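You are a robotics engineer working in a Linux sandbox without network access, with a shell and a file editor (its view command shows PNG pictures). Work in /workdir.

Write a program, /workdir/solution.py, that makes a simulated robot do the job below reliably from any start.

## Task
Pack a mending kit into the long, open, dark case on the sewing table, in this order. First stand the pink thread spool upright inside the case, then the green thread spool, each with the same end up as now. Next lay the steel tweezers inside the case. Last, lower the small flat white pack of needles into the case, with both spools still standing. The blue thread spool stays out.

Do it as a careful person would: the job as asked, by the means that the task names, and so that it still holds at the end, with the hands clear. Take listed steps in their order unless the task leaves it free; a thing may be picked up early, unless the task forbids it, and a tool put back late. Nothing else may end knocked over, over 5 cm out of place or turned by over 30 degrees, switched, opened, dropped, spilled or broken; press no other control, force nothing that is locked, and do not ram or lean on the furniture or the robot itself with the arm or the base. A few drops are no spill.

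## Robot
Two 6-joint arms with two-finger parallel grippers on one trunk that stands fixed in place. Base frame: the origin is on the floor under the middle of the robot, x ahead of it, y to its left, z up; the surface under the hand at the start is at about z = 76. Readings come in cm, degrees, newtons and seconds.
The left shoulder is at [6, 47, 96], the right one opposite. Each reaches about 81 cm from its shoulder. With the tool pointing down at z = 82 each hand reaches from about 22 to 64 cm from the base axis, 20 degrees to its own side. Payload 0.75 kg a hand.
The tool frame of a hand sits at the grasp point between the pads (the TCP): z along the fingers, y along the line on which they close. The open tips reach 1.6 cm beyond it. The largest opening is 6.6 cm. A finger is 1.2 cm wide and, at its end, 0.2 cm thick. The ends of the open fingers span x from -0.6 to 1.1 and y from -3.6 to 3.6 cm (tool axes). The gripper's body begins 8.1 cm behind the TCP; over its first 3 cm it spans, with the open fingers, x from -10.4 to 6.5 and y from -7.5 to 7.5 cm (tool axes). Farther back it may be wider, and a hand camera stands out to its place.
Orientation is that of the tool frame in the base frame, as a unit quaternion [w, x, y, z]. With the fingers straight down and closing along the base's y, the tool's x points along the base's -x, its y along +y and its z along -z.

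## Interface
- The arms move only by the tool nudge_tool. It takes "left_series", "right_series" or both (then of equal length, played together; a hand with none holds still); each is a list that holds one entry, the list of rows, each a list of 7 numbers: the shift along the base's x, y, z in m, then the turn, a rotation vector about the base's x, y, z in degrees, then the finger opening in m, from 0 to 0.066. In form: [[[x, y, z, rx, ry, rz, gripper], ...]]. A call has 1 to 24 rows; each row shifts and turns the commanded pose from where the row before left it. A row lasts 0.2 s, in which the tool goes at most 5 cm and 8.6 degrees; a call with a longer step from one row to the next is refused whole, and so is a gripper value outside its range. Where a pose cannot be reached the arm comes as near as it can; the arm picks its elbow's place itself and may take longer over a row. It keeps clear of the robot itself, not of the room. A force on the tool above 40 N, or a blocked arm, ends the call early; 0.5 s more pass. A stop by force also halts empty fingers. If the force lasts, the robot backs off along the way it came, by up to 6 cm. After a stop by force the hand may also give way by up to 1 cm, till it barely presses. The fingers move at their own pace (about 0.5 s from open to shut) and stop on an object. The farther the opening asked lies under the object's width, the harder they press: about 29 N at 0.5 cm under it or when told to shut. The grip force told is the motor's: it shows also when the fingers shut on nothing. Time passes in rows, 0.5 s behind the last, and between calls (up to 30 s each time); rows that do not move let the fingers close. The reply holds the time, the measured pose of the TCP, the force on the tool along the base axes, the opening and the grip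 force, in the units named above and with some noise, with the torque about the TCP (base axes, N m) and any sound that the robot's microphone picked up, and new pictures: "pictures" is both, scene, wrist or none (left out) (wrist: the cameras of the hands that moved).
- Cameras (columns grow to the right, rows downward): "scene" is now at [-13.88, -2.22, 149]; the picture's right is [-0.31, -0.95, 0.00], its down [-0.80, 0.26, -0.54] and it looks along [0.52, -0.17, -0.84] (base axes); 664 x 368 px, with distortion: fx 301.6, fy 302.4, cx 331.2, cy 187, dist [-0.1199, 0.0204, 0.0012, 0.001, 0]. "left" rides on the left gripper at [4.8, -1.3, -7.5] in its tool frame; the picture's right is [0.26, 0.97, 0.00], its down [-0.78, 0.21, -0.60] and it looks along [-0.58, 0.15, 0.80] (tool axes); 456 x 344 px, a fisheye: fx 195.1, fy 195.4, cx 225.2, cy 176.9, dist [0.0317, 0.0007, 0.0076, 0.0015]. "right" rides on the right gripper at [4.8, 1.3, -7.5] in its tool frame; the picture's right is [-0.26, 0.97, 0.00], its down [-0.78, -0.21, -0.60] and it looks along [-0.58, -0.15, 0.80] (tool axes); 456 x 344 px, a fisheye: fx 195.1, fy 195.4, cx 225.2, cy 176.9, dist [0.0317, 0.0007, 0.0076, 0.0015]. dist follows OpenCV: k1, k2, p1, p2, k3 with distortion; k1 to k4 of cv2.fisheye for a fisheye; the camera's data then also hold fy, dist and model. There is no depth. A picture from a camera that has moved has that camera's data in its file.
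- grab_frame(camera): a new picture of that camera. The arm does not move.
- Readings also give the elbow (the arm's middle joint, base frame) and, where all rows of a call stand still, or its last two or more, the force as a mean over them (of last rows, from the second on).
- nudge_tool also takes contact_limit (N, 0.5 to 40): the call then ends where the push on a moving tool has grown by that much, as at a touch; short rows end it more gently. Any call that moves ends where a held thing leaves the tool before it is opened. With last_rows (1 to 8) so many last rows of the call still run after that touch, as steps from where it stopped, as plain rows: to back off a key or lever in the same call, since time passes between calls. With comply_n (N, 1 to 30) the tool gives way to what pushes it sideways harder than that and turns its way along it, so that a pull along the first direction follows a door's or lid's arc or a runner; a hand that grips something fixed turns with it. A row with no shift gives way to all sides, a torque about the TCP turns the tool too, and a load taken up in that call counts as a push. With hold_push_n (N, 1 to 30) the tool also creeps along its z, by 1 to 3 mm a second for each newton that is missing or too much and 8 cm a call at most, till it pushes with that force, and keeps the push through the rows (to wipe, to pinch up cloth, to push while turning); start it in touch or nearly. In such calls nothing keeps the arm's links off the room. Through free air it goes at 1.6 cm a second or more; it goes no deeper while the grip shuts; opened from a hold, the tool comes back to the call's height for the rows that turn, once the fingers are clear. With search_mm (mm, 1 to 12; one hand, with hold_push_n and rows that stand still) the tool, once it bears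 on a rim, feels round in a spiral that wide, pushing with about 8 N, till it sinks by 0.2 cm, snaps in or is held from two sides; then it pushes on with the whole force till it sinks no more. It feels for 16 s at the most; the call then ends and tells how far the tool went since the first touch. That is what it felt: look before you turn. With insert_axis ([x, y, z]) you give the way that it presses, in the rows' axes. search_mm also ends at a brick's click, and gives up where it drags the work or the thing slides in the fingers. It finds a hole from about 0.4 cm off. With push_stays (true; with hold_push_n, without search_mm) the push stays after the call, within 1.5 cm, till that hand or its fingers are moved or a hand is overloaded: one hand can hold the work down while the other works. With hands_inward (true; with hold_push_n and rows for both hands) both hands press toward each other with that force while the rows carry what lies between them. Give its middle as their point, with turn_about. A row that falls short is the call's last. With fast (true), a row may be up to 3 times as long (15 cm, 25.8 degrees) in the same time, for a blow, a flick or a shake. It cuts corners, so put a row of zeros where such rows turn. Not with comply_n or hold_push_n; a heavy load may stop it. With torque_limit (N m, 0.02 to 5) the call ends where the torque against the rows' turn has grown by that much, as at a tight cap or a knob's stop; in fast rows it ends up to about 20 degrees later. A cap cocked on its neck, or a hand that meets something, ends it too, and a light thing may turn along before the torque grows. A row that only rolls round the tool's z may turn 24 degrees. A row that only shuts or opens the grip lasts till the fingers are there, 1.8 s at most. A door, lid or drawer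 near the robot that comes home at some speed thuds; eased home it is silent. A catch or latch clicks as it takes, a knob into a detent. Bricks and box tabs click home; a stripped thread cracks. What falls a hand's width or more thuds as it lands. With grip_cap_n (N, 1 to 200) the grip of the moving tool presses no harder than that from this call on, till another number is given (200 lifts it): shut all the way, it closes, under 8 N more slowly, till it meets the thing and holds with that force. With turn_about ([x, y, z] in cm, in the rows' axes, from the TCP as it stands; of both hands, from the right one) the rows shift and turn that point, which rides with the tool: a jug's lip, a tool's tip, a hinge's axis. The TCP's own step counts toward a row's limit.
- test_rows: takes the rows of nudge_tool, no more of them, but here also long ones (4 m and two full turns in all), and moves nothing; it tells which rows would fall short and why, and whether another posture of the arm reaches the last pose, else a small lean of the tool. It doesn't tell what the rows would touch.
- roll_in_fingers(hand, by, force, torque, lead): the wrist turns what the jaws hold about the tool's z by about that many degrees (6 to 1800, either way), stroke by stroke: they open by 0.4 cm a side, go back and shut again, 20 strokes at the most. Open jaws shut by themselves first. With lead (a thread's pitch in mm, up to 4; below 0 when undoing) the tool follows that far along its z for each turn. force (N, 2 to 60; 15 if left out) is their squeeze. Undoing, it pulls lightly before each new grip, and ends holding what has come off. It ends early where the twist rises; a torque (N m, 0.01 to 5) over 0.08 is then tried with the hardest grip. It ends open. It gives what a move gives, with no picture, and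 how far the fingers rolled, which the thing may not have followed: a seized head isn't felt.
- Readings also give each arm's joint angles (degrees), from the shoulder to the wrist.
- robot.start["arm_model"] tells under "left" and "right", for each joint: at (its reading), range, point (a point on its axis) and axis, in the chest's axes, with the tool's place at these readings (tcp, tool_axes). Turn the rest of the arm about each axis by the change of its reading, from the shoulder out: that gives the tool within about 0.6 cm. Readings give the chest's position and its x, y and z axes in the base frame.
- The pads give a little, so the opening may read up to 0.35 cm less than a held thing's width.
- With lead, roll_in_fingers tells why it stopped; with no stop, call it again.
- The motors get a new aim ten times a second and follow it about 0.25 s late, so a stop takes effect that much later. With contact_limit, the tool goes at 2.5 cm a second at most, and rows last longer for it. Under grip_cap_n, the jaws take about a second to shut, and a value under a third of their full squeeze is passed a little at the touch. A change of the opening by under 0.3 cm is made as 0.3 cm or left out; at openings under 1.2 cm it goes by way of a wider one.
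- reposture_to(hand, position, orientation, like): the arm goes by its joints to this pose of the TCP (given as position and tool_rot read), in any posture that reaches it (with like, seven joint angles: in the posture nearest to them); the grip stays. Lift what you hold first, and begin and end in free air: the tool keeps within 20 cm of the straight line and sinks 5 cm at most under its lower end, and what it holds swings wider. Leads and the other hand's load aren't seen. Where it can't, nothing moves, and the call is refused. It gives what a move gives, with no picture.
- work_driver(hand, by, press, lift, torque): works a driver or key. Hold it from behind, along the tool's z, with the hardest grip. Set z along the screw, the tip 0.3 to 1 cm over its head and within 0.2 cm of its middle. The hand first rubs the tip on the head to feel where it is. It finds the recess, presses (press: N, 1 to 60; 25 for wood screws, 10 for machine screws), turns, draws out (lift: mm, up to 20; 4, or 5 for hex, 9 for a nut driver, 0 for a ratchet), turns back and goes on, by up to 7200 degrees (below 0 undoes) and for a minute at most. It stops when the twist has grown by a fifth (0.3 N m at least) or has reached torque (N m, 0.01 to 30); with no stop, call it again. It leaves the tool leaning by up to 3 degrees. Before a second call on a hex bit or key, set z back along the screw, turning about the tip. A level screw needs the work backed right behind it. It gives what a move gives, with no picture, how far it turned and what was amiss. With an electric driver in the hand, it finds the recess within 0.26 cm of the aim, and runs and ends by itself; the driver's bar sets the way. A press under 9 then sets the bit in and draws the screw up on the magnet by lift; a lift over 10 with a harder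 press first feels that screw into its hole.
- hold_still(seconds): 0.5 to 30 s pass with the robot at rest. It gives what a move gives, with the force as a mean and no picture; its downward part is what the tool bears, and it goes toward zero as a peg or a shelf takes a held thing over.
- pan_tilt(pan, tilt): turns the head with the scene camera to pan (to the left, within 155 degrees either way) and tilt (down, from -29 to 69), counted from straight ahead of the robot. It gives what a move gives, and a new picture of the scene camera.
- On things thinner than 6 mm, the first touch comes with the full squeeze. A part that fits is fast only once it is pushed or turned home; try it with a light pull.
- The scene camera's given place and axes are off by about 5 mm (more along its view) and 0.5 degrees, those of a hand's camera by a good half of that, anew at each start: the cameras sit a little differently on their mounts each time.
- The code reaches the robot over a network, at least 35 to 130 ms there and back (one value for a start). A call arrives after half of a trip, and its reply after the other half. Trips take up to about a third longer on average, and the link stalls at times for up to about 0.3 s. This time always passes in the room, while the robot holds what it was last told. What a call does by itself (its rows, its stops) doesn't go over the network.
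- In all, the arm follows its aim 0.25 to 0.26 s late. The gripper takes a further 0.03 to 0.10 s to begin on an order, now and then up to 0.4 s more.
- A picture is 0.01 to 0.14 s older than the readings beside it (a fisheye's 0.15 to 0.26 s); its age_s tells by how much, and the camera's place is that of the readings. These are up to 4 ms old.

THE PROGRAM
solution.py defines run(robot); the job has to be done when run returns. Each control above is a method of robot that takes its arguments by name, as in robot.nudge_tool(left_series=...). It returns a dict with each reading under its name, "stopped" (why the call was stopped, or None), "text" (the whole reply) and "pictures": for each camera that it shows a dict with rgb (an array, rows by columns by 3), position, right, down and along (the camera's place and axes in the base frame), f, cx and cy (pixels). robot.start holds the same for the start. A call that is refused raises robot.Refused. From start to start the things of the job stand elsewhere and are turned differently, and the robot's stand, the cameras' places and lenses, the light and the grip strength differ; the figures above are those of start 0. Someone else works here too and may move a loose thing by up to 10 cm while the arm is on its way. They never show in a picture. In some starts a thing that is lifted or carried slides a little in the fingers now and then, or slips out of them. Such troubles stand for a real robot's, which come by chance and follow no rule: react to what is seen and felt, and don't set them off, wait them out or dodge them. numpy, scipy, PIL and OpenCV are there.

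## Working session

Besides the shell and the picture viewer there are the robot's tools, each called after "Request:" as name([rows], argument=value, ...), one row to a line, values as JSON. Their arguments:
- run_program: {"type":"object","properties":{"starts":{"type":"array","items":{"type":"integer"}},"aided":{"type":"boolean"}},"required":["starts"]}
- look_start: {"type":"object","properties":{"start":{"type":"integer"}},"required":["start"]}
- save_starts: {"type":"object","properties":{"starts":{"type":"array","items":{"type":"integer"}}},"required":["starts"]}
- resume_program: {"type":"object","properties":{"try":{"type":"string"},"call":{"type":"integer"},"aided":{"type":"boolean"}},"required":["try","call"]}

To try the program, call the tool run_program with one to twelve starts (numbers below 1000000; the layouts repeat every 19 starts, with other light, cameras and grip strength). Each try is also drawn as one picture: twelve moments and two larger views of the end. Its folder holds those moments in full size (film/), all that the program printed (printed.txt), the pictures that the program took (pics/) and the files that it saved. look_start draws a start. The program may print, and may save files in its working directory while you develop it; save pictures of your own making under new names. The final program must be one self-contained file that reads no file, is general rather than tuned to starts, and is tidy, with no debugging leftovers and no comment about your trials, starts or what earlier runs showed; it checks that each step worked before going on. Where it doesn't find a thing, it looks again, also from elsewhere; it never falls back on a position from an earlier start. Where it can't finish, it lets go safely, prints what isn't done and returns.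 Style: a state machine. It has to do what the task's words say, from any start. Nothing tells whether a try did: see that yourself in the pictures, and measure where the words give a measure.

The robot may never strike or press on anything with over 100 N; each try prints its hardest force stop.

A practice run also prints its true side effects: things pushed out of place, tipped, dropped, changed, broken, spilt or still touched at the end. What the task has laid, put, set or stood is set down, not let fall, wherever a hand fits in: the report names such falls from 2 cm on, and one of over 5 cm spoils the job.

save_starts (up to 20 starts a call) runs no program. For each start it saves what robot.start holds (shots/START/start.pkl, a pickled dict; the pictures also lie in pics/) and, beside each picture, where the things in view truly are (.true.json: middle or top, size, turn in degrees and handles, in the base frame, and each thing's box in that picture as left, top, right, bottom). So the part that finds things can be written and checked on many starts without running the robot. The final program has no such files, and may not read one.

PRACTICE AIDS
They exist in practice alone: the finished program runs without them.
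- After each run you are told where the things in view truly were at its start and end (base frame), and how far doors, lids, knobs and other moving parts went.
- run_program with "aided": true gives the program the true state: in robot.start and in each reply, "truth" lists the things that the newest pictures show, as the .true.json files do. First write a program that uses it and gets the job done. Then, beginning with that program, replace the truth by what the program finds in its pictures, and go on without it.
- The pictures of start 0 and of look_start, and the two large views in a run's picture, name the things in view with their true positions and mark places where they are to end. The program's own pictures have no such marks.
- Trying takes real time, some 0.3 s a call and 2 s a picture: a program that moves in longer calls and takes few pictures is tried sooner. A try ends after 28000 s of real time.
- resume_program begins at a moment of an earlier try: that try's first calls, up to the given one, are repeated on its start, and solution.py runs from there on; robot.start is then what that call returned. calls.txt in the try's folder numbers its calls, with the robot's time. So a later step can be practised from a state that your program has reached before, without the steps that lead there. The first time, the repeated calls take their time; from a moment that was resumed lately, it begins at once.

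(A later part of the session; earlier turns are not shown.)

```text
Setback: there is too little room round the pink spool
Setback: no place on the table for the pink spool
Setback: no place on the table for the pink spool
The kit is packed.

start 117: the program ran to its end; ended at 293 s after 127 calls; force stops 0; side effects: none; picture: runs/020_start117/film.png
truly, at the start (base frame, cm): thread spool middle [40.0, 14.5, 78.1], turned -98.0 degrees; eyelet case top [39.0, 1.0, 76.4], turned 175.0 degrees; thread spool middle [44.9, -14.4, 78.1], turned -130.0 degrees; tweezers middle [25.1, 13.7, 76.4], turned 137.0 degrees; black case of eyelet boxes middle [39.0, 1.0, 80.3], turned 175.0 degrees; sealed pack of machine needles middle [32.8, -22.5, 76.4], turned -4.0 degrees; handwheel middle [43.0, 22.3, 93.5], turned to 0.0 degrees (shut 0.0, open 360.0); tack key middle [45.6, 33.6, 102.5], slid to -0.0 (shut 0.0, open 0.3); reverse lever middle [35.1, 34.7, 89.2], turned to -0.0 degrees (shut 0.0, open 22.0); seam key middle [45.6, 37.5, 102.5], slid to -0.0 (shut 0.0, open 0.3); winder latch middle [43.3, 43.8, 100.3], turned to 0.0 degrees (shut 0.0, open 48.0); stitch length dial middle [35.9, 43.8, 89.2], turned to 90.0 degrees (shut 0.0, open 180.0); main switch middle [59.5, 17.0, 82.6], turned to 180.0 degrees (shut 0.0, open 180.0); winder spindle middle [45.0, 47.5, 99.6], turned to 0.0 degrees (shut 0.0, open 360.0); thread cone middle [71.5, 9.5, 92.9], turned -90.0 degrees; thread spool middle [50.3, -28.0, 78.1], turned -90.0 degrees
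truly, at the end (base frame, cm): thread spool middle [36.6, -1.1, 78.5], turned 106.0 degrees; eyelet case top [39.0, 1.0, 76.4], turned 175.0 degrees; thread spool middle [37.0, 3.1, 78.5], turned 74.0 degrees; tweezers middle [45.8, 0.2, 76.8], turned 171.0 degrees; black case of eyelet boxes middle [39.0, 1.0, 80.3], turned 175.0 degrees; sealed pack of machine needles middle [30.1, 1.1, 76.8], turned -5.0 degrees; pre-tension nut middle [36.3, 62.5, 98.0], turned to 135.0 degrees (shut 0.0, open 270.0); winder latch middle [43.3, 43.8, 100.3], turned to 0.0 degrees (shut 0.0, open 48.0); winder spindle middle [45.0, 47.5, 99.6], turned to 0.0 degrees (shut 0.0, open 360.0); seam key middle [45.6, 37.5, 102.5], slid to -0.0 (shut 0.0, open 0.3); foot pressure screw middle [44.8, 66.3, 101.9], turned to 135.0 degrees (shut 0.0, open 270.0); stitch length dial middle [35.9, 43.8, 89.2], turned to 90.0 degrees (shut 0.0, open 180.0); tack key middle [45.6, 33.6, 102.5], slid to -0.0 (shut 0.0, open 0.3); reverse lever middle [35.1, 34.7, 89.2], turned to -0.0 degrees (shut 0.0, open 22.0); lamp key middle [45.6, 29.8, 102.5], slid to -0.0 (shut 0.0, open 0.3); handwheel middle [43.0, 22.3, 93.5], turned to 0.0 degrees (shut 0.0, open 360.0)
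truly, parts that move: handwheel turns from 0 (shut) to 360 (open) degrees: 0 at the start, 0 to 0 on the way, 0 at the end; tack key slides from 0 (shut) to 3 (open) mm: -0 at the start, -0 to -0 on the way, -0 at the end; reverse lever turns from 0 (shut) to 22 (open) degrees: -0 at the start, -0 to -0 on the way, -0 at the end; seam key slides from 0 (shut) to 3 (open) mm: -0 at the start, -0 to -0 on the way, -0 at the end; winder latch turns from 0 (shut) to 48 (open) degrees: 0 at the start, 0 to 0 on the way, 0 at the end; stitch length dial turns from 0 (shut) to 180 (open) degrees: 90 at the start, 90 to 90 on the way, 90 at the end; main switch turns from 0 (shut) to 180 (open) degrees: 180 at the start, 180 to 180 on the way, 180 at the end; winder spindle turns from 0 (shut) to 360 (open) degrees: 0 at the start, 0 to 0 on the way, 0 at the end
Setback: the pink spool must have been moved
The kit is packed.

start 118: the program ran to its end; ended at 242 s after 108 calls; force stops 0; side effects: none; picture: runs/020_start118/film.png
truly, at the start (base frame, cm): thread spool middle [25.9, 12.1, 78.1], turned -170.0 degrees; eyelet case top [49.1, -5.7, 76.4], turned -93.0 degrees; thread spool middle [36.0, -18.6, 78.1], turned 159.0 degrees; tweezers middle [29.1, 7.5, 76.4], turned -11.0 degrees; black case of eyelet boxes middle [49.1, -5.7, 80.3], turned -93.0 degrees; sealed pack of machine needles middle [28.8, -14.0, 76.4], turned 8.0 degrees; handwheel middle [43.0, 22.3, 93.5], turned to 0.0 degrees (shut 0.0, open 360.0); lamp key middle [45.6, 29.8, 102.5], slid to -0.0 (shut 0.0, open 0.3); tack key middle [45.6, 33.6, 102.5], slid to -0.0 (shut 0.0, open 0.3); reverse lever middle [35.1, 34.7, 89.2], turned to -0.0 degrees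 (shut 0.0, open 22.0); seam key middle [45.6, 37.5, 102.5], slid to -0.0 (shut 0.0, open 0.3); winder latch middle [43.3, 43.8, 100.3], turned to 0.0 degrees (shut 0.0, open 48.0); thread spool middle [50.5, -28.0, 78.1], turned -90.0 degrees; stitch length dial middle [35.9, 43.8, 89.2], turned to 90.0 degrees (shut 0.0, open 180.0); main switch middle [59.5, 17.0, 82.6], turned to 180.0 degrees (shut 0.0, open 180.0); winder spindle middle [45.0, 47.5, 99.6], turned to 0.0 degrees (shut 0.0, open 360.0)
truly, at the end (base frame, cm): thread spool middle [51.3, -7.6, 78.5], turned 146.0 degrees; eyelet case top [49.2, -5.5, 76.4], turned -92.0 degrees; thread spool middle [46.9, -8.4, 78.5], turned 127.0 degrees; tweezers middle [49.5, 2.8, 76.8], turned 88.0 degrees; black case of eyelet boxes middle [49.2, -5.5, 80.3], turned -92.0 degrees; sealed pack of machine needles middle [47.9, -15.3, 76.8], turned -85.0 degrees; pre-tension nut middle [36.3, 62.5, 98.0], turned to 135.0 degrees (shut 0.0, open 270.0); winder latch middle [43.3, 43.8, 100.3], turned to 0.0 degrees (shut 0.0, open 48.0); winder spindle middle [45.0, 47.5, 99.6], turned to 0.0 degrees (shut 0.0, open 360.0); foot pressure screw middle [44.8, 66.3, 101.9], turned to 135.0 degrees (shut 0.0, open 270.0); seam key middle [45.6, 37.5, 102.5], slid to -0.0 (shut 0.0, open 0.3); stitch length dial middle [35.9, 43.8, 89.2], turned to 90.0 degrees (shut 0.0, open 180.0); tack key middle [45.6, 33.6, 102.5], slid to -0.0 (shut 0.0, open 0.3); tension nut middle [37.1, 62.6, 87.7], turned to 135.0 degrees (shut 0.0, open 270.0); reverse lever middle [35.1, 34.7, 89.2], turned to -0.0 degrees (shut 0.0, open 22.0); lamp key middle [45.6, 29.8, 102.5], slid to -0.0 (shut 0.0, open 0.3)
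truly, parts that move: handwheel turns from 0 (shut) to 360 (open) degrees: 0 at the start, 0 to 0 on the way, 0 at the end; lamp key slides from 0 (shut) to 3 (open) mm: -0 at the start, -0 to -0 on the way, -0 at the end; tack key slides from 0 (shut) to 3 (open) mm: -0 at the start, -0 to -0 on the way, -0 at the end; reverse lever turns from 0 (shut) to 22 (open) degrees: -0 at the start, -0 to -0 on the way, -0 at the end; seam key slides from 0 (shut) to 3 (open) mm: -0 at the start, -0 to -0 on the way, -0 at the end; winder latch turns from 0 (shut) to 48 (open) degrees: 0 at the start, 0 to 0 on the way, 0 at the end; stitch length dial turns from 0 (shut) to 180 (open) degrees: 90 at the start, 90 to 90 on the way, 90 at the end; main switch turns from 0 (shut) to 180 (open) degrees: 180 at the start, 180 to 180 on the way, 180 at the end
The kit is packed.

start 119: the program ran to its end; ended at 283 s after 114 calls; force stops 0; side effects: none; picture: runs/020_start119/film.png
truly, at the start (base frame, cm): thread spool middle [47.9, 23.0, 78.1], turned -164.0 degrees; thread spool middle [42.5, -12.8, 78.1], turned 162.0 degrees; tweezers middle [33.0, 18.5, 76.4], turned 6.0 degrees; black case of eyelet boxes middle [53.2, 0.0, 80.3], turned -90.0 degrees; sealed pack of machine needles middle [42.7, 5.1, 76.4], turned -129.0 degrees; handwheel middle [48.0, 27.3, 93.5], turned to 0.0 degrees (shut 0.0, open 360.0); lamp key middle [50.6, 34.8, 102.5], slid to -0.0 (shut 0.0, open 0.3); tack key middle [50.6, 38.7, 102.5], slid to -0.0 (shut 0.0, open 0.3); reverse lever middle [40.1, 39.7, 89.2], turned to -0.0 degrees (shut 0.0, open 22.0); seam key middle [50.6, 42.5, 102.5], slid to -0.0 (shut 0.0, open 0.3); thread spool middle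 [57.2, -23.0, 78.1], turned -90.0 degrees; winder latch middle [48.3, 48.8, 100.3], turned to 0.0 degrees (shut 0.0, open 48.0); table drawer middle [43.6, -6.0, 66.3], slid to 0.0 (shut 0.0, open 25.0); stitch length dial middle [40.9, 48.8, 89.2], turned to 90.0 degrees (shut 0.0, open 180.0); main switch middle [64.5, 22.0, 82.6], turned to 180.0 degrees (shut 0.0, open 180.0); winder spindle middle [50.0, 52.5, 99.6], turned to 0.0 degrees (shut 0.0, open 360.0)
truly, at the end (base frame, cm): thread spool middle [55.5, 5.0, 78.5], turned 110.0 degrees; eyelet case top [53.2, 0.0, 76.4], turned -90.0 degrees; thread spool middle [53.3, -9.5, 78.5], turned 130.0 degrees; tweezers middle [52.7, 8.2, 76.8], turned 88.0 degrees; black case of eyelet boxes middle [53.2, 0.0, 80.3], turned -90.0 degrees; sealed pack of machine needles middle [54.5, -2.5, 76.8], turned -101.0 degrees; winder latch middle [48.3, 48.8, 100.3], turned to 0.0 degrees (shut 0.0, open 48.0); winder spindle middle [50.0, 52.5, 99.6], turned to 0.0 degrees (shut 0.0, open 360.0); seam key middle [50.6, 42.5, 102.5], slid to -0.0 (shut 0.0, open 0.3); stitch length dial middle [40.9, 48.8, 89.2], turned to 90.0 degrees (shut 0.0, open 180.0); tack key middle [50.6, 38.7, 102.5], slid to -0.0 (shut 0.0, open 0.3); reverse lever middle [40.1, 39.7, 89.2], turned to -0.0 degrees (shut 0.0, open 22.0); lamp key middle [50.6, 34.8, 102.5], slid to -0.0 (shut 0.0, open 0.3); foot pressure screw middle [49.8, 71.3, 101.9], turned to 135.0 degrees (shut 0.0, open 270.0); handwheel middle [48.0, 27.3, 93.5], turned to 0.0 degrees (shut 0.0, open 360.0)
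truly, parts that move: handwheel turns from 0 (shut) to 360 (open) degrees: 0 at the start, 0 to 0 on the way, 0 at the end; lamp key slides from 0 (shut) to 3 (open) mm: -0 at the start, -0 to -0 on the way, -0 at the end; tack key slides from 0 (shut) to 3 (open) mm: -0 at the start, -0 to -0 on the way, -0 at the end; reverse lever turns from 0 (shut) to 22 (open) degrees: -0 at the start, -0 to -0 on the way, -0 at the end; seam key slides from 0 (shut) to 3 (open) mm: -0 at the start, -0 to -0 on the way, -0 at the end; winder latch turns from 0 (shut) to 48 (open) degrees: 0 at the start, 0 to 0 on the way, 0 at the end; table drawer slides from 0 (shut) to 250 (open) mm: 0 at the start, 0 to 0 on the way, 0 at the end; stitch length dial turns from 0 (shut) to 180 (open) degrees: 90 at the start, 90 to 90 on the way, 90 at the end
The kit is packed.

start 120: the program ran to its end; ended at 468 s after 208 calls; force stops 1, the hardest at 42 N; side effects: none; picture: runs/020_start120/film.png
truly, at the start (base frame, cm): thread spool middle [38.8, 6.2, 78.1], turned -25.0 degrees; thread spool middle [28.7, -20.7, 78.1], turned -59.0 degrees; tweezers middle [41.0, 23.3, 76.4], turned -120.0 degrees; black case of eyelet boxes middle [48.3, -2.5, 80.3], turned 88.0 degrees; sealed pack of machine needles middle [34.0, -11.8, 76.4], turned 79.0 degrees; handwheel middle [48.0, 27.3, 93.5], turned to 0.0 degrees (shut 0.0, open 360.0); lamp key middle [50.6, 34.8, 102.5], slid to -0.0 (shut 0.0, open 0.3); reverse lever middle [40.1, 39.7, 89.2], turned to -0.0 degrees (shut 0.0, open 22.0); tack key middle [50.6, 38.6, 102.5], slid to -0.0 (shut 0.0, open 0.3); thread spool middle [55.5, -23.0, 78.1], turned -90.0 degrees; main switch middle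 [64.5, 22.0, 82.6], turned to 180.0 degrees (shut 0.0, open 180.0); winder latch middle [48.3, 48.8, 100.3], turned to 0.0 degrees (shut 0.0, open 48.0); stitch length dial middle [40.9, 48.8, 89.2], turned to 90.0 degrees (shut 0.0, open 180.0); table drawer middle [43.6, -6.0, 66.3], slid to 0.0 (shut 0.0, open 25.0)
truly, at the end (base frame, cm): thread spool middle [50.8, 1.4, 78.5], turned -179.0 degrees; eyelet case top [49.4, 9.6, 76.4], turned 84.0 degrees; thread spool middle [52.1, 9.1, 78.5], turned -160.0 degrees; tweezers middle [49.0, 6.5, 76.8], turned 88.0 degrees; black case of eyelet boxes middle [49.4, 9.6, 80.3], turned 84.0 degrees; sealed pack of machine needles middle [50.7, 16.1, 76.8], turned 83.0 degrees; pre-tension nut middle [41.3, 67.5, 98.0], turned to 135.0 degrees (shut 0.0, open 270.0); winder latch middle [48.3, 48.8, 100.3], turned to 0.0 degrees (shut 0.0, open 48.0); winder spindle middle [50.0, 52.5, 99.6], turned to 0.0 degrees (shut 0.0, open 360.0); seam key middle [50.6, 42.5, 102.5], slid to -0.0 (shut 0.0, open 0.3); stitch length dial middle [40.9, 48.8, 89.2], turned to 90.0 degrees (shut 0.0, open 180.0); tack key middle [50.6, 38.6, 102.5], slid to -0.0 (shut 0.0, open 0.3); reverse lever middle [40.1, 39.7, 89.2], turned to -0.0 degrees (shut 0.0, open 22.0); lamp key middle [50.6, 34.8, 102.5], slid to -0.0 (shut 0.0, open 0.3); foot pressure screw middle [49.8, 71.3, 101.9], turned to 135.0 degrees (shut 0.0, open 270.0); handwheel middle [48.0, 27.3, 93.5], turned to 0.0 degrees (shut 0.0, open 360.0)
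truly, parts that move: handwheel turns from 0 (shut) to 360 (open) degrees: 0 at the start, 0 to 0 on the way, 0 at the end; lamp key slides from 0 (shut) to 3 (open) mm: -0 at the start, -0 to -0 on the way, -0 at the end; reverse lever turns from 0 (shut) to 22 (open) degrees: -0 at the start, -0 to -0 on the way, -0 at the end; tack key slides from 0 (shut) to 3 (open) mm: -0 at the start, -0 to -0 on the way, -0 at the end; main switch turns from 0 (shut) to 180 (open) degrees: 180 at the start, 180 to 180 on the way, 180 at the end; winder latch turns from 0 (shut) to 48 (open) degrees: 0 at the start, 0 to 0 on the way, 0 at the end; stitch length dial turns from 0 (shut) to 180 (open) degrees: 90 at the start, 90 to 90 on the way, 90 at the end; table drawer slides from 0 (shut) to 250 (open) mm: 0 at the start, 0 to 0 on the way, 0 at the end
The kit is packed.

start 121: the program ran to its end; ended at 230 s after 105 calls; force stops 0; side effects: none; picture: runs/020_start121/film.png
truly, at the start (base frame, cm): thread spool middle [26.6, 14.9, 78.1], turned 85.0 degrees; eyelet case top [45.7, -2.4, 76.4], turned -90.0 degrees; thread spool middle [23.4, -22.8, 78.1], turned -34.0 degrees; tweezers middle [23.3, 5.6, 76.4], turned 83.0 degrees; black case of eyelet boxes middle [45.7, -2.4, 80.3], turned -90.0 degrees; sealed pack of machine needles middle [29.0, -4.8, 76.4], turned 88.0 degrees; handwheel middle [43.0, 22.3, 93.5], turned to 0.0 degrees (shut 0.0, open 360.0); lamp key middle [45.6, 29.8, 102.5], slid to -0.0 (shut 0.0, open 0.3); tack key middle [45.6, 33.7, 102.5], slid to -0.0 (shut 0.0, open 0.3); reverse lever middle [35.1, 34.7, 89.2], turned to -0.0 degrees (shut 0.0, open 22.0); seam key middle [45.6, 37.5, 102.5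], slid to -0.0 (shut 0.0, open 0.3); winder latch middle [43.3, 43.8, 100.3], turned to 0.0 degrees (shut 0.0, open 48.0); main switch middle [59.5, 17.0, 82.6], turned to 180.0 degrees (shut 0.0, open 180.0); stitch length dial middle [35.9, 43.8, 89.2], turned to 90.0 degrees (shut 0.0, open 180.0); thread spool middle [51.0, -28.0, 78.1], turned -90.0 degrees; winder spindle middle [45.0, 47.5, 99.6], turned to 0.0 degrees (shut 0.0, open 360.0)
truly, at the end (base frame, cm): thread spool middle [47.9, -11.4, 78.5], turned 15.0 degrees; eyelet case top [45.7, -2.4, 76.4], turned -90.0 degrees; thread spool middle [43.8, -11.5, 78.5], turned -97.0 degrees; tweezers middle [45.8, 5.6, 76.8], turned 92.0 degrees; black case of eyelet boxes middle [45.7, -2.4, 80.3], turned -90.0 degrees; sealed pack of machine needles middle [44.6, -4.7, 76.8], turned 90.0 degrees; pre-tension nut middle [36.3, 62.5, 98.0], turned to 135.0 degrees (shut 0.0, open 270.0); winder latch middle [43.3, 43.8, 100.3], turned to 0.0 degrees (shut 0.0, open 48.0); winder spindle middle [45.0, 47.5, 99.6], turned to 0.0 degrees (shut 0.0, open 360.0); seam key middle [45.6, 37.5, 102.5], slid to -0.0 (shut 0.0, open 0.3); foot pressure screw middle [44.8, 66.3, 101.9], turned to 135.0 degrees (shut 0.0, open 270.0); stitch length dial middle [35.9, 43.8, 89.2], turned to 90.0 degrees (shut 0.0, open 180.0); tack key middle [45.6, 33.7, 102.5], slid to -0.0 (shut 0.0, open 0.3); tension nut middle [37.0, 62.6, 87.7], turned to 135.0 degrees (shut 0.0, open 270.0); reverse lever middle [35.1, 34.7, 89.2], turned to -0.0 degrees (shut 0.0, open 22.0); lamp key middle [45.6, 29.8, 102.5], slid to -0.0 (shut 0.0, open 0.3)
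truly, parts that move: handwheel turns from 0 (shut) to 360 (open) degrees: 0 at the start, 0 to 0 on the way, 0 at the end; lamp key slides from 0 (shut) to 3 (open) mm: -0 at the start, -0 to -0 on the way, -0 at the end; tack key slides from 0 (shut) to 3 (open) mm: -0 at the start, -0 to -0 on the way, -0 at the end; reverse lever turns from 0 (shut) to 22 (open) degrees: -0 at the start, -0 to -0 on the way, -0 at the end; seam key slides from 0 (shut) to 3 (open) mm: -0 at the start, -0 to -0 on the way, -0 at the end; winder latch turns from 0 (shut) to 48 (open) degrees: 0 at the start, 0 to 0 on the way, 0 at the end; main switch turns from 0 (shut) to 180 (open) degrees: 180 at the start, 180 to 180 on the way, 180 at the end; stitch length dial turns from 0 (shut) to 180 (open) degrees: 90 at the start, 90 to 90 on the way, 90 at the end
The kit is packed.
```

```bash
cd /workdir && cat wrapper.py devrun.py 2>/dev/null | head -120; cp wrapper.py solution.py; cat rep.py cm.py
```

```text
import sys; sys.path.insert(0,'/workdir')
import devrun
def run(robot): devrun.run(robot)
import sys,pickle,time,traceback; sys.path.insert(0,'/workdir')
import numpy as np, core as C
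from hook import hook
np.set_printoptions(precision=1,suppress=True,linewidth=170,sign=' ')
class Log:
    def __init__(s,robot): s.r=robot; s.start=robot.start; s.Refused=robot.Refused; s.log=[('start',{},robot.start,{})]; s.job=None; s.tag=''; s.notes=[]
    def note(s,*a): s.notes.append(f'{len(s.log)-1:3d} '+' '.join(map(str,a)))
    def __getattr__(s,k):
        def f(**a):
            meta=dict(tag=s.tag,name=s.job and s.job.name,held=s.job and s.job.world.held)
            try: r=getattr(s.r,k)(**a)
            except s.Refused as e: s.log.append((k,a,str(e),meta)); raise
            s.log.append((k,a,r,meta))
            for w in('sound','thud','click'):
                if w in r['text']: s.note('TEXT',[l for l in r['text'].split('\n') if w in l]); break
            return r
        return f
def traced(job,robot):
    robot.job=job; W=job.world; sc={}; ev=[]
    for n in 'survey calibrate search plan approach descend grasp carry replan lower set_down inspect finish recover give_up'.split():
        def mk(n,f):
            def g():
                robot.tag=n; t=time.process_time()
                try: o=f()
                except (C.Setback,robot.Refused) as e: robot.note('SETBACK in',n,e); raise
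                a=job.arm
                if n in('plan','replan') and o!=job.finish: robot.note(f'{n} {job.name} {a.hand} pick',job.pick,'place',job.place,'%.0fs'%(time.process_time()-t))
                if n=='grasp': robot.note('opening',a.opening)
                if n=='lower': robot.note('place',job.place)
                return o
            return g
        setattr(job,n,mk(n,getattr(job,n)))
    hook(W,sc,ev); look=W.look; robot.looks=[]
    def lk(pic,arm=None,wanted=()):
        sc.clear(); ev.clear(); t=time.process_time(); wanted=set(wanted); seen=look(pic,arm,wanted)
        i=max(k for k,l in enumerate(robot.log) if isinstance(l[2],dict) and any(p is pic for p in l[2].get('pictures',{}).values()))
        robot.looks.append(dict(i=i,n=len(robot.notes),tag=robot.tag,name=job.name,hand=arm and arm.hand,wanted=wanted,seen=seen,sc=dict(sc),ev=list(ev)+['MISSED %s'%W.missed]*bool(W.missed&{'case',job.name}),t=time.process_time()-t,
            mean=W.mean.copy(),cov=W.cov.copy(),known=set(W.known),held=W.held,heading=W.heading,holder=W.holder and (W.holder.hand,W.holder.joints.copy()),
            arm=arm and dict(hand=arm.hand,joints=arm.joints.copy(),opening=arm.opening,position=arm.position.copy(),axes=arm.axes.copy(),travelled=arm.travelled)))
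        return seen
    W.look=lk
def run(robot):
    robot=Log(robot)
    try:
        job=C.Job(robot); traced(job,robot); job.run()
    finally:
        pickle.dump(robot.log,open('log.pkl','wb')); pickle.dump((robot.notes,robot.looks),open('looks.pkl','wb'))
# report of a run: python rep.py RUN [from [to]]
import os,sys,pickle,types,numpy as np,core as C,lay,cv2
from t3 import truth_of,overlay
np.set_printoptions(precision=1,suppress=True,linewidth=170,sign=' ')
MOUNT={}
def load(a):
    log=pickle.load(open(f'runs/{a}/log.pkl','rb')); MOUNT.update({h:C.Arm(types.SimpleNamespace(start=log[0][2]),h).mount for h in C.HANDS})
    return log,*pickle.load(open(f'runs/{a}/looks{os.environ.get("L","")}.pkl','rb'))
def world(L):
    W=C.World(np.random.default_rng(0)); W.mean,W.cov,W.known,W.held,W.heading=L['mean'].copy(),L['cov'].copy(),set(L['known']),L['held'],L['heading']
    arm=L['arm'] and types.SimpleNamespace(**L['arm'])
    if arm: arm.mount=MOUNT[arm.hand]
    W.holder=L['holder'] and (arm if arm and arm.hand==L['holder'][0] else types.SimpleNamespace(hand=L['holder'][0],joints=L['holder'][1]))
    if arm: W.travelled[arm.hand]=arm.travelled
    return W,arm
def report(a,lo=0,hi=9999):
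    log,notes,looks=load(a); last=lay.layout(int(a.split('start')[1])); k=0
    for j,L in enumerate(looks+[None]):
        for n in notes[k:L['n'] if L else None]:
            if lo<=int(n.split()[0])<=hi: print(n)
        if not L: break
        k=L['n']; W,arm=world(L); rep=log[L['i']][2]; T={}
        if 'truth' in rep:
            if W.held: last[W.held][:2]=W.carried()[:2]
            T=truth_of(rep,last)
        o=f"{L['i']:3d} #{j} {L['tag'][:4]} {(L['hand'] or 's')[0]}"
        for n in ('case','green','blue','pink','pack','tweezers'):
            if n not in L['sc']: continue
            err=W.pose(n)[:2]-last[n][:2]-W.pose('case')[:2]+last['case'][:2] if n in last and T else np.zeros(2)
            if n not in L['wanted'] and n!=W.held and (n in L['seen'] and np.linalg.norm(err)<.6 or n not in L['seen'] and int(L['sc'][n].split('%')[0])<70): continue
            o+=f' |{n[:3]} {L["sc"][n]}'+' X'*(n not in L['seen'])
            if n==W.held:
                o+=' HELD%s'%W.pose(n)
                if n in T:
                    f=W.tools(arm.hand,arm.joints,W.mean[None])[0]@W.frames(n,W.pose(n)[None])[0]; c=f@[0,0,C.SIZE[n][2]/2,1]
                    o+=' d%s t%.0f/%d'%(c[:3]-T[n]['centre'],np.degrees(np.arccos(f[2,2])),T[n].get('tilt',0))
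            elif n in L['seen'] and n in T:
                d=W.pose(n)-last[n]; o+=' (%.1f %.1f'%tuple(d[:2])+(' %.0f)'%C.wrap(d[2],360 if n=='tweezers' else 180) if n not in C.SPOOLS else ')')
            if n in T and T[n].get('tilt') and n!=W.held: o+=' TILT%d'%T[n]['tilt']
        if lo<=L['i']<=hi: print(o,*L['ev'])
def picture(a,j,z=1.):
    log,notes,looks=load(a); L=looks[j]; W,arm=world(L); pic=log[L['i']][2]['pictures'][L['hand'] or 'scene']; m=W.mean.copy(); v=W.prepare(pic,arm); W.mean=m
    return cv2.resize(overlay(W,v,pic,L['seen'],f"{a} #{j} {L['tag']} {L['name']}"),None,fx=z,fy=z,interpolation=cv2.INTER_CUBIC)
if __name__=='__main__':
    if sys.argv[1]=='show':
        from mont import mont
        mont([picture(a.split(':')[0],int(j),1.3) for a in sys.argv[3:] for j in a.split(':')[1].split(',')],int(sys.argv[2]),'v/a.png')
    else: report(sys.argv[1],*map(int,sys.argv[2:]))
# when did the case (or a resting thing) get nudged?  python cm.py NNN
import pickle,glob,sys,numpy as np,lay
from t3 import truth_of
np.set_printoptions(precision=1,suppress=True,linewidth=170,sign=' ')
for d in sorted(glob.glob(f'runs/{sys.argv[1]}_start*')):
    log=pickle.load(open(d+'/log.pkl','rb')); last=None; o=[]; li=0
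    for i,(k,a,r,meta) in enumerate(log):
        if not isinstance(r,dict): continue
        if r.get('stopped'): o.append(f"{i} {meta.get('tag')}/{meta.get('name')} STOP {str(r['stopped'])[:70]}")
        for t in r.get('truth') or []:
            if t['name'].startswith('black case'):
                p=np.r_[t['centre'][:2],t['yaw']]
                if last is not None and np.linalg.norm(p[:2]-last[:2])>0.15: o.append(f"{li}..{i} {meta.get('tag')}/{meta.get('name')} case moved {p-last}")
                last,li=p,i
    if o: print(d[5:],*o,sep='\n    ')
```

Request:
run_program(starts=[105,113,120,116], aided=true)

```text
start 105: the program ran to its end; ended at 262 s after 122 calls; force stops 0; side effects: none; picture: runs/021_start105/film.png
truly, at the start (base frame, cm): thread spool middle [41.3, 6.6, 78.1], turned -25.0 degrees; thread spool middle [37.2, -25.6, 78.1], turned -146.0 degrees; tweezers middle [30.0, 0.9, 76.4], turned -120.0 degrees; black case of eyelet boxes middle [52.8, -0.9, 80.3], turned -85.0 degrees; sealed pack of machine needles middle [29.7, -24.9, 76.4], turned -164.0 degrees; handwheel middle [48.0, 17.3, 93.5], turned to 0.0 degrees (shut 0.0, open 360.0); lamp key middle [50.6, 24.8, 102.5], slid to -0.0 (shut 0.0, open 0.3); reverse lever middle [40.1, 29.7, 89.2], turned to -0.0 degrees (shut 0.0, open 22.0); thread spool middle [54.5, -33.0, 78.1], turned -90.0 degrees; winder latch middle [48.3, 38.8, 100.3], turned to 0.0 degrees (shut 0.0, open 48.0); stitch length dial middle [40.9, 38.8, 89.2], turned to 90.0 degrees (shut 0.0, open 180.0); table drawer middle [43.6, -16.0, 66.3], slid to 0.0 (shut 0.0, open 25.0); switch box plug middle [73.7, -26.0, 84.0], turned -90.0 degrees; winder spindle middle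 [50.0, 42.5, 99.6], turned to 0.0 degrees (shut 0.0, open 360.0); main switch middle [64.5, 12.0, 82.6], turned to 180.0 degrees (shut 0.0, open 180.0); thread cone middle [76.5, -8.5, 92.9], turned -90.0 degrees
truly, at the end (base frame, cm): thread spool middle [55.9, -9.9, 78.5], turned -56.0 degrees; eyelet case top [52.8, -0.9, 76.4], turned -85.0 degrees; thread spool middle [52.3, -10.8, 78.5], turned -169.0 degrees; tweezers middle [52.8, 6.5, 76.8], turned -79.0 degrees; black case of eyelet boxes middle [52.8, -0.9, 80.3], turned -85.0 degrees; sealed pack of machine needles middle [53.7, -2.8, 76.8], turned -83.0 degrees; pre-tension nut middle [41.3, 57.5, 98.0], turned to 135.0 degrees (shut 0.0, open 270.0); foot pressure screw middle [49.8, 61.3, 101.9], turned to 135.0 degrees (shut 0.0, open 270.0); winder latch middle [48.3, 38.8, 100.3], turned to 0.0 degrees (shut 0.0, open 48.0); winder spindle middle [50.0, 42.5, 99.6], turned to 0.0 degrees (shut 0.0, open 360.0); tension nut middle [42.1, 57.6, 87.7], turned to 135.0 degrees (shut 0.0, open 270.0); stitch length dial middle [40.9, 38.8, 89.2], turned to 90.0 degrees (shut 0.0, open 180.0); seam key middle [50.6, 32.5, 102.5], slid to -0.0 (shut 0.0, open 0.3); tack key middle [50.6, 28.6, 102.5], slid to -0.0 (shut 0.0, open 0.3); reverse lever middle [40.1, 29.7, 89.2], turned to -0.0 degrees (shut 0.0, open 22.0); lamp key middle [50.6, 24.8, 102.5], slid to -0.0 (shut 0.0, open 0.3)
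truly, parts that move: handwheel turns from 0 (shut) to 360 (open) degrees: 0 at the start, 0 to 0 on the way, 0 at the end; lamp key slides from 0 (shut) to 3 (open) mm: -0 at the start, -0 to -0 on the way, -0 at the end; reverse lever turns from 0 (shut) to 22 (open) degrees: -0 at the start, -0 to -0 on the way, -0 at the end; winder latch turns from 0 (shut) to 48 (open) degrees: 0 at the start, 0 to 0 on the way, 0 at the end; stitch length dial turns from 0 (shut) to 180 (open) degrees: 90 at the start, 90 to 90 on the way, 90 at the end; table drawer slides from 0 (shut) to 250 (open) mm: 0 at the start, 0 to 0 on the way, 0 at the end; winder spindle turns from 0 (shut) to 360 (open) degrees: 0 at the start, 0 to 0 on the way, 0 at the end; main switch turns from 0 (shut) to 180 (open) degrees: 180 at the start, 180 to 180 on the way, 180 at the end
Setback: the tweezers must have been moved
The kit is packed.

start 113: the program ran to its end; ended at 240 s after 115 calls; force stops 0; side effects: none; picture: runs/021_start113/film.png
truly, at the start (base frame, cm): thread spool middle [46.7, 18.9, 78.1], turned 9.0 degrees; thread spool middle [34.0, -17.9, 78.1], turned -24.0 degrees; tweezers middle [33.2, 19.2, 76.4], turned -106.0 degrees; black case of eyelet boxes middle [52.7, -4.4, 80.3], turned 110.0 degrees; sealed pack of machine needles middle [33.8, -0.4, 76.4], turned 50.0 degrees; handwheel middle [53.0, 22.3, 93.5], turned to 0.0 degrees (shut 0.0, open 360.0); lamp key middle [55.6, 29.8, 102.5], slid to -0.0 (shut 0.0, open 0.3); reverse lever middle [45.1, 34.7, 89.2], turned to -0.0 degrees (shut 0.0, open 22.0); stitch length dial middle [45.9, 43.8, 89.2], turned to 90.0 degrees (shut 0.0, open 180.0); main switch middle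 [69.5, 17.0, 82.6], turned to 180.0 degrees (shut 0.0, open 180.0)
truly, at the end (base frame, cm): thread spool middle [52.1, 5.2, 78.5], turned 9.0 degrees; eyelet case top [52.7, -4.4, 76.4], turned 110.0 degrees; thread spool middle [55.0, -4.1, 78.5], turned 130.0 degrees; tweezers middle [50.9, -1.1, 76.8], turned 105.0 degrees; black case of eyelet boxes middle [52.7, -4.4, 80.3], turned 110.0 degrees; sealed pack of machine needles middle [56.4, -11.9, 76.8], turned 110.0 degrees; pre-tension nut middle [46.3, 62.5, 98.0], turned to 135.0 degrees (shut 0.0, open 270.0); winder latch middle [53.3, 43.8, 100.3], turned to 0.0 degrees (shut 0.0, open 48.0); stitch length dial middle [45.9, 43.8, 89.2], turned to 90.0 degrees (shut 0.0, open 180.0); winder spindle middle [55.0, 47.5, 99.6], turned to 0.0 degrees (shut 0.0, open 360.0); foot pressure screw middle [54.8, 66.3, 101.9], turned to 135.0 degrees (shut 0.0, open 270.0); seam key middle [55.6, 37.5, 102.5], slid to -0.0 (shut 0.0, open 0.3); reverse lever middle [45.1, 34.7, 89.2], turned to -0.0 degrees (shut 0.0, open 22.0); tack key middle [55.6, 33.6, 102.5], slid to -0.0 (shut 0.0, open 0.3); lamp key middle [55.6, 29.8, 102.5], slid to -0.0 (shut 0.0, open 0.3)
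truly, parts that move: handwheel turns from 0 (shut) to 360 (open) degrees: 0 at the start, 0 to 0 on the way, 0 at the end; lamp key slides from 0 (shut) to 3 (open) mm: -0 at the start, -0 to -0 on the way, -0 at the end; reverse lever turns from 0 (shut) to 22 (open) degrees: -0 at the start, -0 to -0 on the way, -0 at the end; stitch length dial turns from 0 (shut) to 180 (open) degrees: 90 at the start, 90 to 90 on the way, 90 at the end; main switch turns from 0 (shut) to 180 (open) degrees: 180 at the start, 180 to 180 on the way, 180 at the end; foot pressure screw turns from 0 (shut) to 270 (open) degrees: 135 at the start, 135 to 135 on the way, 135 at the end; pre-tension nut turns from 0 (shut) to 270 (open) degrees: 135 at the start, 135 to 135 on the way, 135 at the end; winder latch turns from 0 (shut) to 48 (open) degrees: 0 at the start, 0 to 0 on the way, 0 at the end
The kit is packed.

start 120: the program ran to its end; ended at 288 s after 137 calls; force stops 0; side effects: none; picture: runs/021_start120/film.png
truly, at the start (base frame, cm): thread spool middle [38.8, 6.2, 78.1], turned -25.0 degrees; thread spool middle [28.7, -20.7, 78.1], turned -59.0 degrees; tweezers middle [41.0, 23.3, 76.4], turned -120.0 degrees; black case of eyelet boxes middle [48.3, -2.5, 80.3], turned 88.0 degrees; sealed pack of machine needles middle [34.0, -11.8, 76.4], turned 79.0 degrees; handwheel middle [48.0, 27.3, 93.5], turned to 0.0 degrees (shut 0.0, open 360.0); lamp key middle [50.6, 34.8, 102.5], slid to -0.0 (shut 0.0, open 0.3); reverse lever middle [40.1, 39.7, 89.2], turned to -0.0 degrees (shut 0.0, open 22.0); tack key middle [50.6, 38.6, 102.5], slid to -0.0 (shut 0.0, open 0.3); thread spool middle [55.5, -23.0, 78.1], turned -90.0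 degrees; main switch middle [64.5, 22.0, 82.6], turned to 180.0 degrees (shut 0.0, open 180.0); winder latch middle [48.3, 48.8, 100.3], turned to 0.0 degrees (shut 0.0, open 48.0); stitch length dial middle [40.9, 48.8, 89.2], turned to 90.0 degrees (shut 0.0, open 180.0); table drawer middle [43.6, -6.0, 66.3], slid to 0.0 (shut 0.0, open 25.0)
truly, at the end (base frame, cm): thread spool middle [50.5, -12.0, 78.5], turned -65.0 degrees; eyelet case top [48.3, -2.5, 76.4], turned 88.0 degrees; thread spool middle [46.3, -11.3, 78.5], turned -107.0 degrees; tweezers middle [48.2, 5.9, 76.8], turned 87.0 degrees; black case of eyelet boxes middle [48.3, -2.5, 80.3], turned 88.0 degrees; sealed pack of machine needles middle [48.4, -4.7, 76.8], turned -91.0 degrees; winder latch middle [48.3, 48.8, 100.3], turned to 0.0 degrees (shut 0.0, open 48.0); winder spindle middle [50.0, 52.5, 99.6], turned to 0.0 degrees (shut 0.0, open 360.0); seam key middle [50.6, 42.5, 102.5], slid to -0.0 (shut 0.0, open 0.3); stitch length dial middle [40.9, 48.8, 89.2], turned to 90.0 degrees (shut 0.0, open 180.0); tack key middle [50.6, 38.6, 102.5], slid to -0.0 (shut 0.0, open 0.3); reverse lever middle [40.1, 39.7, 89.2], turned to -0.0 degrees (shut 0.0, open 22.0); lamp key middle [50.6, 34.8, 102.5], slid to -0.0 (shut 0.0, open 0.3); foot pressure screw middle [49.8, 71.3, 101.9], turned to 135.0 degrees (shut 0.0, open 270.0); handwheel middle [48.0, 27.3, 93.5], turned to 0.0 degrees (shut 0.0, open 360.0)
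truly, parts that move: handwheel turns from 0 (shut) to 360 (open) degrees: 0 at the start, 0 to 0 on the way, 0 at the end; lamp key slides from 0 (shut) to 3 (open) mm: -0 at the start, -0 to -0 on the way, -0 at the end; reverse lever turns from 0 (shut) to 22 (open) degrees: -0 at the start, -0 to -0 on the way, -0 at the end; tack key slides from 0 (shut) to 3 (open) mm: -0 at the start, -0 to -0 on the way, -0 at the end; main switch turns from 0 (shut) to 180 (open) degrees: 180 at the start, 180 to 180 on the way, 180 at the end; winder latch turns from 0 (shut) to 48 (open) degrees: 0 at the start, 0 to 0 on the way, 0 at the end; stitch length dial turns from 0 (shut) to 180 (open) degrees: 90 at the start, 90 to 90 on the way, 90 at the end; table drawer slides from 0 (shut) to 250 (open) mm: 0 at the start, 0 to 0 on the way, 0 at the end
Setback: the tweezers must have been moved
The kit is packed.

start 116: the program ran to its end; ended at 304 s after 133 calls; force stops 0; side effects: none; picture: runs/021_start116/film.png
truly, at the start (base frame, cm): thread spool middle [53.7, 74.7, 78.1], turned 48.0 degrees; thread spool middle [68.4, 33.7, 78.1], turned -97.0 degrees; tweezers middle [44.5, 56.9, 76.4], turned -29.0 degrees; black case of eyelet boxes middle [73.3, 60.5, 80.3], turned -32.0 degrees; sealed pack of machine needles middle [59.6, 47.9, 76.4], turned -105.0 degrees; handwheel middle [50.0, 74.4, 93.5], turned to 0.0 degrees (shut 0.0, open 360.0); lamp key middle [46.5, 81.6, 102.5], slid to -0.0 (shut 0.0, open 0.3); reverse lever middle [35.6, 77.7, 89.2], turned to -0.0 degrees (shut 0.0, open 22.0)
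truly, at the end (base frame, cm): thread spool middle [64.5, 64.6, 78.5], turned 110.0 degrees; eyelet case top [73.3, 60.5, 76.4], turned -32.0 degrees; thread spool middle [66.4, 68.1, 78.5], turned -51.0 degrees; tweezers middle [72.6, 62.2, 76.8], turned 164.0 degrees; black case of eyelet boxes middle [73.3, 60.5, 80.3], turned -32.0 degrees; sealed pack of machine needles middle [71.6, 62.7, 77.5], turned -43.0 degrees; reverse lever middle [35.6, 77.7, 89.2], turned to -0.0 degrees (shut 0.0, open 22.0); handwheel middle [50.0, 74.4, 93.5], turned to 0.0 degrees (shut 0.0, open 360.0); winder latch middle [35.0, 89.9, 100.3], turned to 0.0 degrees (shut 0.0, open 48.0); stitch length dial middle [29.8, 84.6, 89.2], turned to 90.0 degrees (shut 0.0, open 180.0)
truly, parts that move: handwheel turns from 0 (shut) to 360 (open) degrees: 0 at the start, 0 to 0 on the way, 0 at the end; lamp key slides from 0 (shut) to 3 (open) mm: -0 at the start, -0 to -0 on the way, -0 at the end; reverse lever turns from 0 (shut) to 22 (open) degrees: -0 at the start, -0 to -0 on the way, -0 at the end; tack key slides from 0 (shut) to 3 (open) mm: -0 at the start, -0 to -0 on the way, -0 at the end; seam key slides from 0 (shut) to 3 (open) mm: -0 at the start, -0 to -0 on the way, -0 at the end; winder latch turns from 0 (shut) to 48 (open) degrees: 0 at the start, 0 to 0 on the way, 0 at the end; stitch length dial turns from 0 (shut) to 180 (open) degrees: 90 at the start, 90 to 90 on the way, 90 at the end; main switch turns from 0 (shut) to 180 (open) degrees: 180 at the start, 180 to 180 on the way, 180 at the end
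The kit is packed.
```

```bash
cd /workdir && cp core.py solution.py && for s in 019_start105 020_start113 020_start120; do echo $s; ls runs/$s/pics/*.png | xargs -n1 basename | sed 's/.png//' | head -24 | tr '\n' ' '; echo; done; cat runs/020_start120/pics/0[12]*_right.json | head -c 900; echo; cat mont.py; awk '{printf "%s:%s:%s ", $1,$2,substr($4,1,3)}' runs/020_start120/calls.txt | head -c 1500
```

```text
019_start105
000_left 000_right 000_scene 006_scene 007_scene 013_right 016_right 025_right 028_right 036_left 039_left 048_left 052_left 058_scene 060_left 063_left 066_left 069_left 079_left 084_left 086_left 094_left 097_left 106_left 
020_start113
000_left 000_right 000_scene 006_scene 007_scene 013_left 016_left 025_left 027_left 030_left 034_left 044_left 052_right 054_right 063_right 068_scene 070_right 072_right 075_right 080_right 091_right 095_right 097_right 105_right 
020_start120
000_left 000_right 000_scene 006_scene 007_scene 013_right 016_right 026_right 031_right 041_right 045_right 048_right 057_right 061_right 070_right 077_left 079_left 093_left 096_left 107_left 109_left 112_left 114_left 116_left 
{"position": [41.98, 5.76, 96.45], "right": [0.2405, -0.9608, -0.1383], "down": [-0.8907, -0.2751, 0.3619], "along": [-0.3857, 0.0362, -0.9219], "f": 195.1, "cx": 225.2, "cy": 176.9, "fy": 195.4, "dist": [0.0317, 0.0007, 0.0076, 0.0015], "model": "fisheye", "age_s": 0.229}{"position": [41.31, 6.12, 92.49], "right": [0.1362, -0.9819, -0.1322], "down": [-0.9014, -0.1782, 0.3946], "along": [-0.411, 0.0654, -0.9093], "f": 195.1, "cx": 225.2, "cy": 176.9, "fy": 195.4, "dist": [0.0317, 0.0007, 0.0076, 0.0015], "model": "fisheye", "age_s": 0.242}{"position": [53.4, -12.84, 99.69], "right": [-0.3732, -0.9204, -0.1168], "down": [-0.8675, 0.3016, 0.3956], "along":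 [-0.3288, 0.2489, -0.911], "f": 195.1, "cx": 225.2, "cy": 176.9, "fy": 195.4, "dist": [0.0317, 0.0007, 0.0076, 0.0015], "model": "fisheye", "age_s": 0.223}
import pickle,sys,cv2,numpy as np
def mont(ims,cols,path):
    h=max(i.shape[0] for i in ims); w=max(i.shape[1] for i in ims)
    rows=(len(ims)+cols-1)//cols; o=np.zeros((rows*h,cols*w,3),np.uint8)
    for k,i in enumerate(ims): o[k//cols*h:k//cols*h+i.shape[0],k%cols*w:k%cols*w+i.shape[1]]=i
    cv2.imwrite(path,o)
if __name__=='__main__':
    log=pickle.load(open(f'runs/{sys.argv[1]}/log.pkl','rb')); ims=[]
    sel=[int(a) for a in sys.argv[3:]]
    for i,(k,a,r,m) in enumerate(log):
        if isinstance(r,dict) and r.get('pictures') and (i in sel or not sel and i>0):
            for c,p in r['pictures'].items():
                if c=='scene' and not sel: continue
                im=p['rgb'][:,:,::-1].copy(); cv2.putText(im,f"{i} {m.get('tag')} {m.get('name')} {c}",(5,im.shape[0]-8),0,.5,(0,255,255),1); ims.append(im)
    mont(ims,int(sys.argv[2]),'v/a.png')
1:0.8:rep 2:4.6:nud 3:5.4:rep 4:8.8:nud 5:10.2:pan 6:11.7:pan 7:31.5:nud 8:36.9:nud 9:39.3:nud 10:40.1:nud 11:42.1:nud 12:43.0:nud 13:44.6:nud 14:45.7:nud 15:47.2:nud 16:49.7:nud 17:51.8:nud 18:53.8:nud 19:56.1:nud 20:56.9:nud 21:59.1:nud 22:61.1:nud 23:62.2:nud 24:63.1:nud 25:64.9:nud 26:66.3:nud 27:67.4:nud 28:68.8:nud 29:70.7:nud 30:72.7:nud 31:74.1:nud 32:74.9:nud 33:90.6:nud 34:95.2:nud 35:96.0:nud 36:98.5:nud 37:99.3:nud 38:100.7:nud 39:102.5:nud 40:104.5:nud 41:106.3:nud 42:108.1:nud 43:110.3:nud 44:111.1:nud 45:112.4:nud 46:114.0:nud 47:114.8:nud 48:116.2:nud 49:117.5:nud 50:118.8:nud 51:120.0:nud 52:122.1:nud 53:124.1:nud 54:125.4:nud 55:126.2:nud 56:134.6:nud 57:136.0:nud 58:141.4:nud 59:142.8:nud 60:143.6:nud 61:145.6:nud 62:146.4:nud 63:147.8:nud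 64:148.9:nud 65:150.3:nud 66:151.3:nud 67:152.5:nud 68:154.1:nud 69:155.0:rep 70:156.3:nud 71:158.6:nud 72:164.0:nud 73:166.2:nud 74:166.9:nud 75:168.3:nud 76:170.0:nud 77:170.8:nud 78:172.2:nud 79:173.4:nud 80:174.6:nud 81:176.1:nud 82:177.5:nud 83:179.1:nud 84:181.3:nud 85:182.7:nud 86:183.5:nud 87:188.7:nud 88:189.5:nud 89:192.7:nud 90:193.5:nud 91:195.5:nud 92:196.2:nud 93:200.2:nud 94:201.0:nud 95:206.9:nud 96:207.7:nud 97:209.9:nud 98:210.7:nud 99:213.4:nud 100:214.2:nud 101:247.6:nud 102:249.2:nud 103:253.6:nud 104:254.4:nud 105:256.6:nud 106:257.4:nud 107:259.5:nud 108:261.4:nud 109:262.4:nud 110:264.4:nud 111:266.5:nud 112:268.5:nud 113:273.9:nud 114:276.9:nud 115:277.7:nud 116:279.5:nud 117:281.2:nud 118:282.2:n
```

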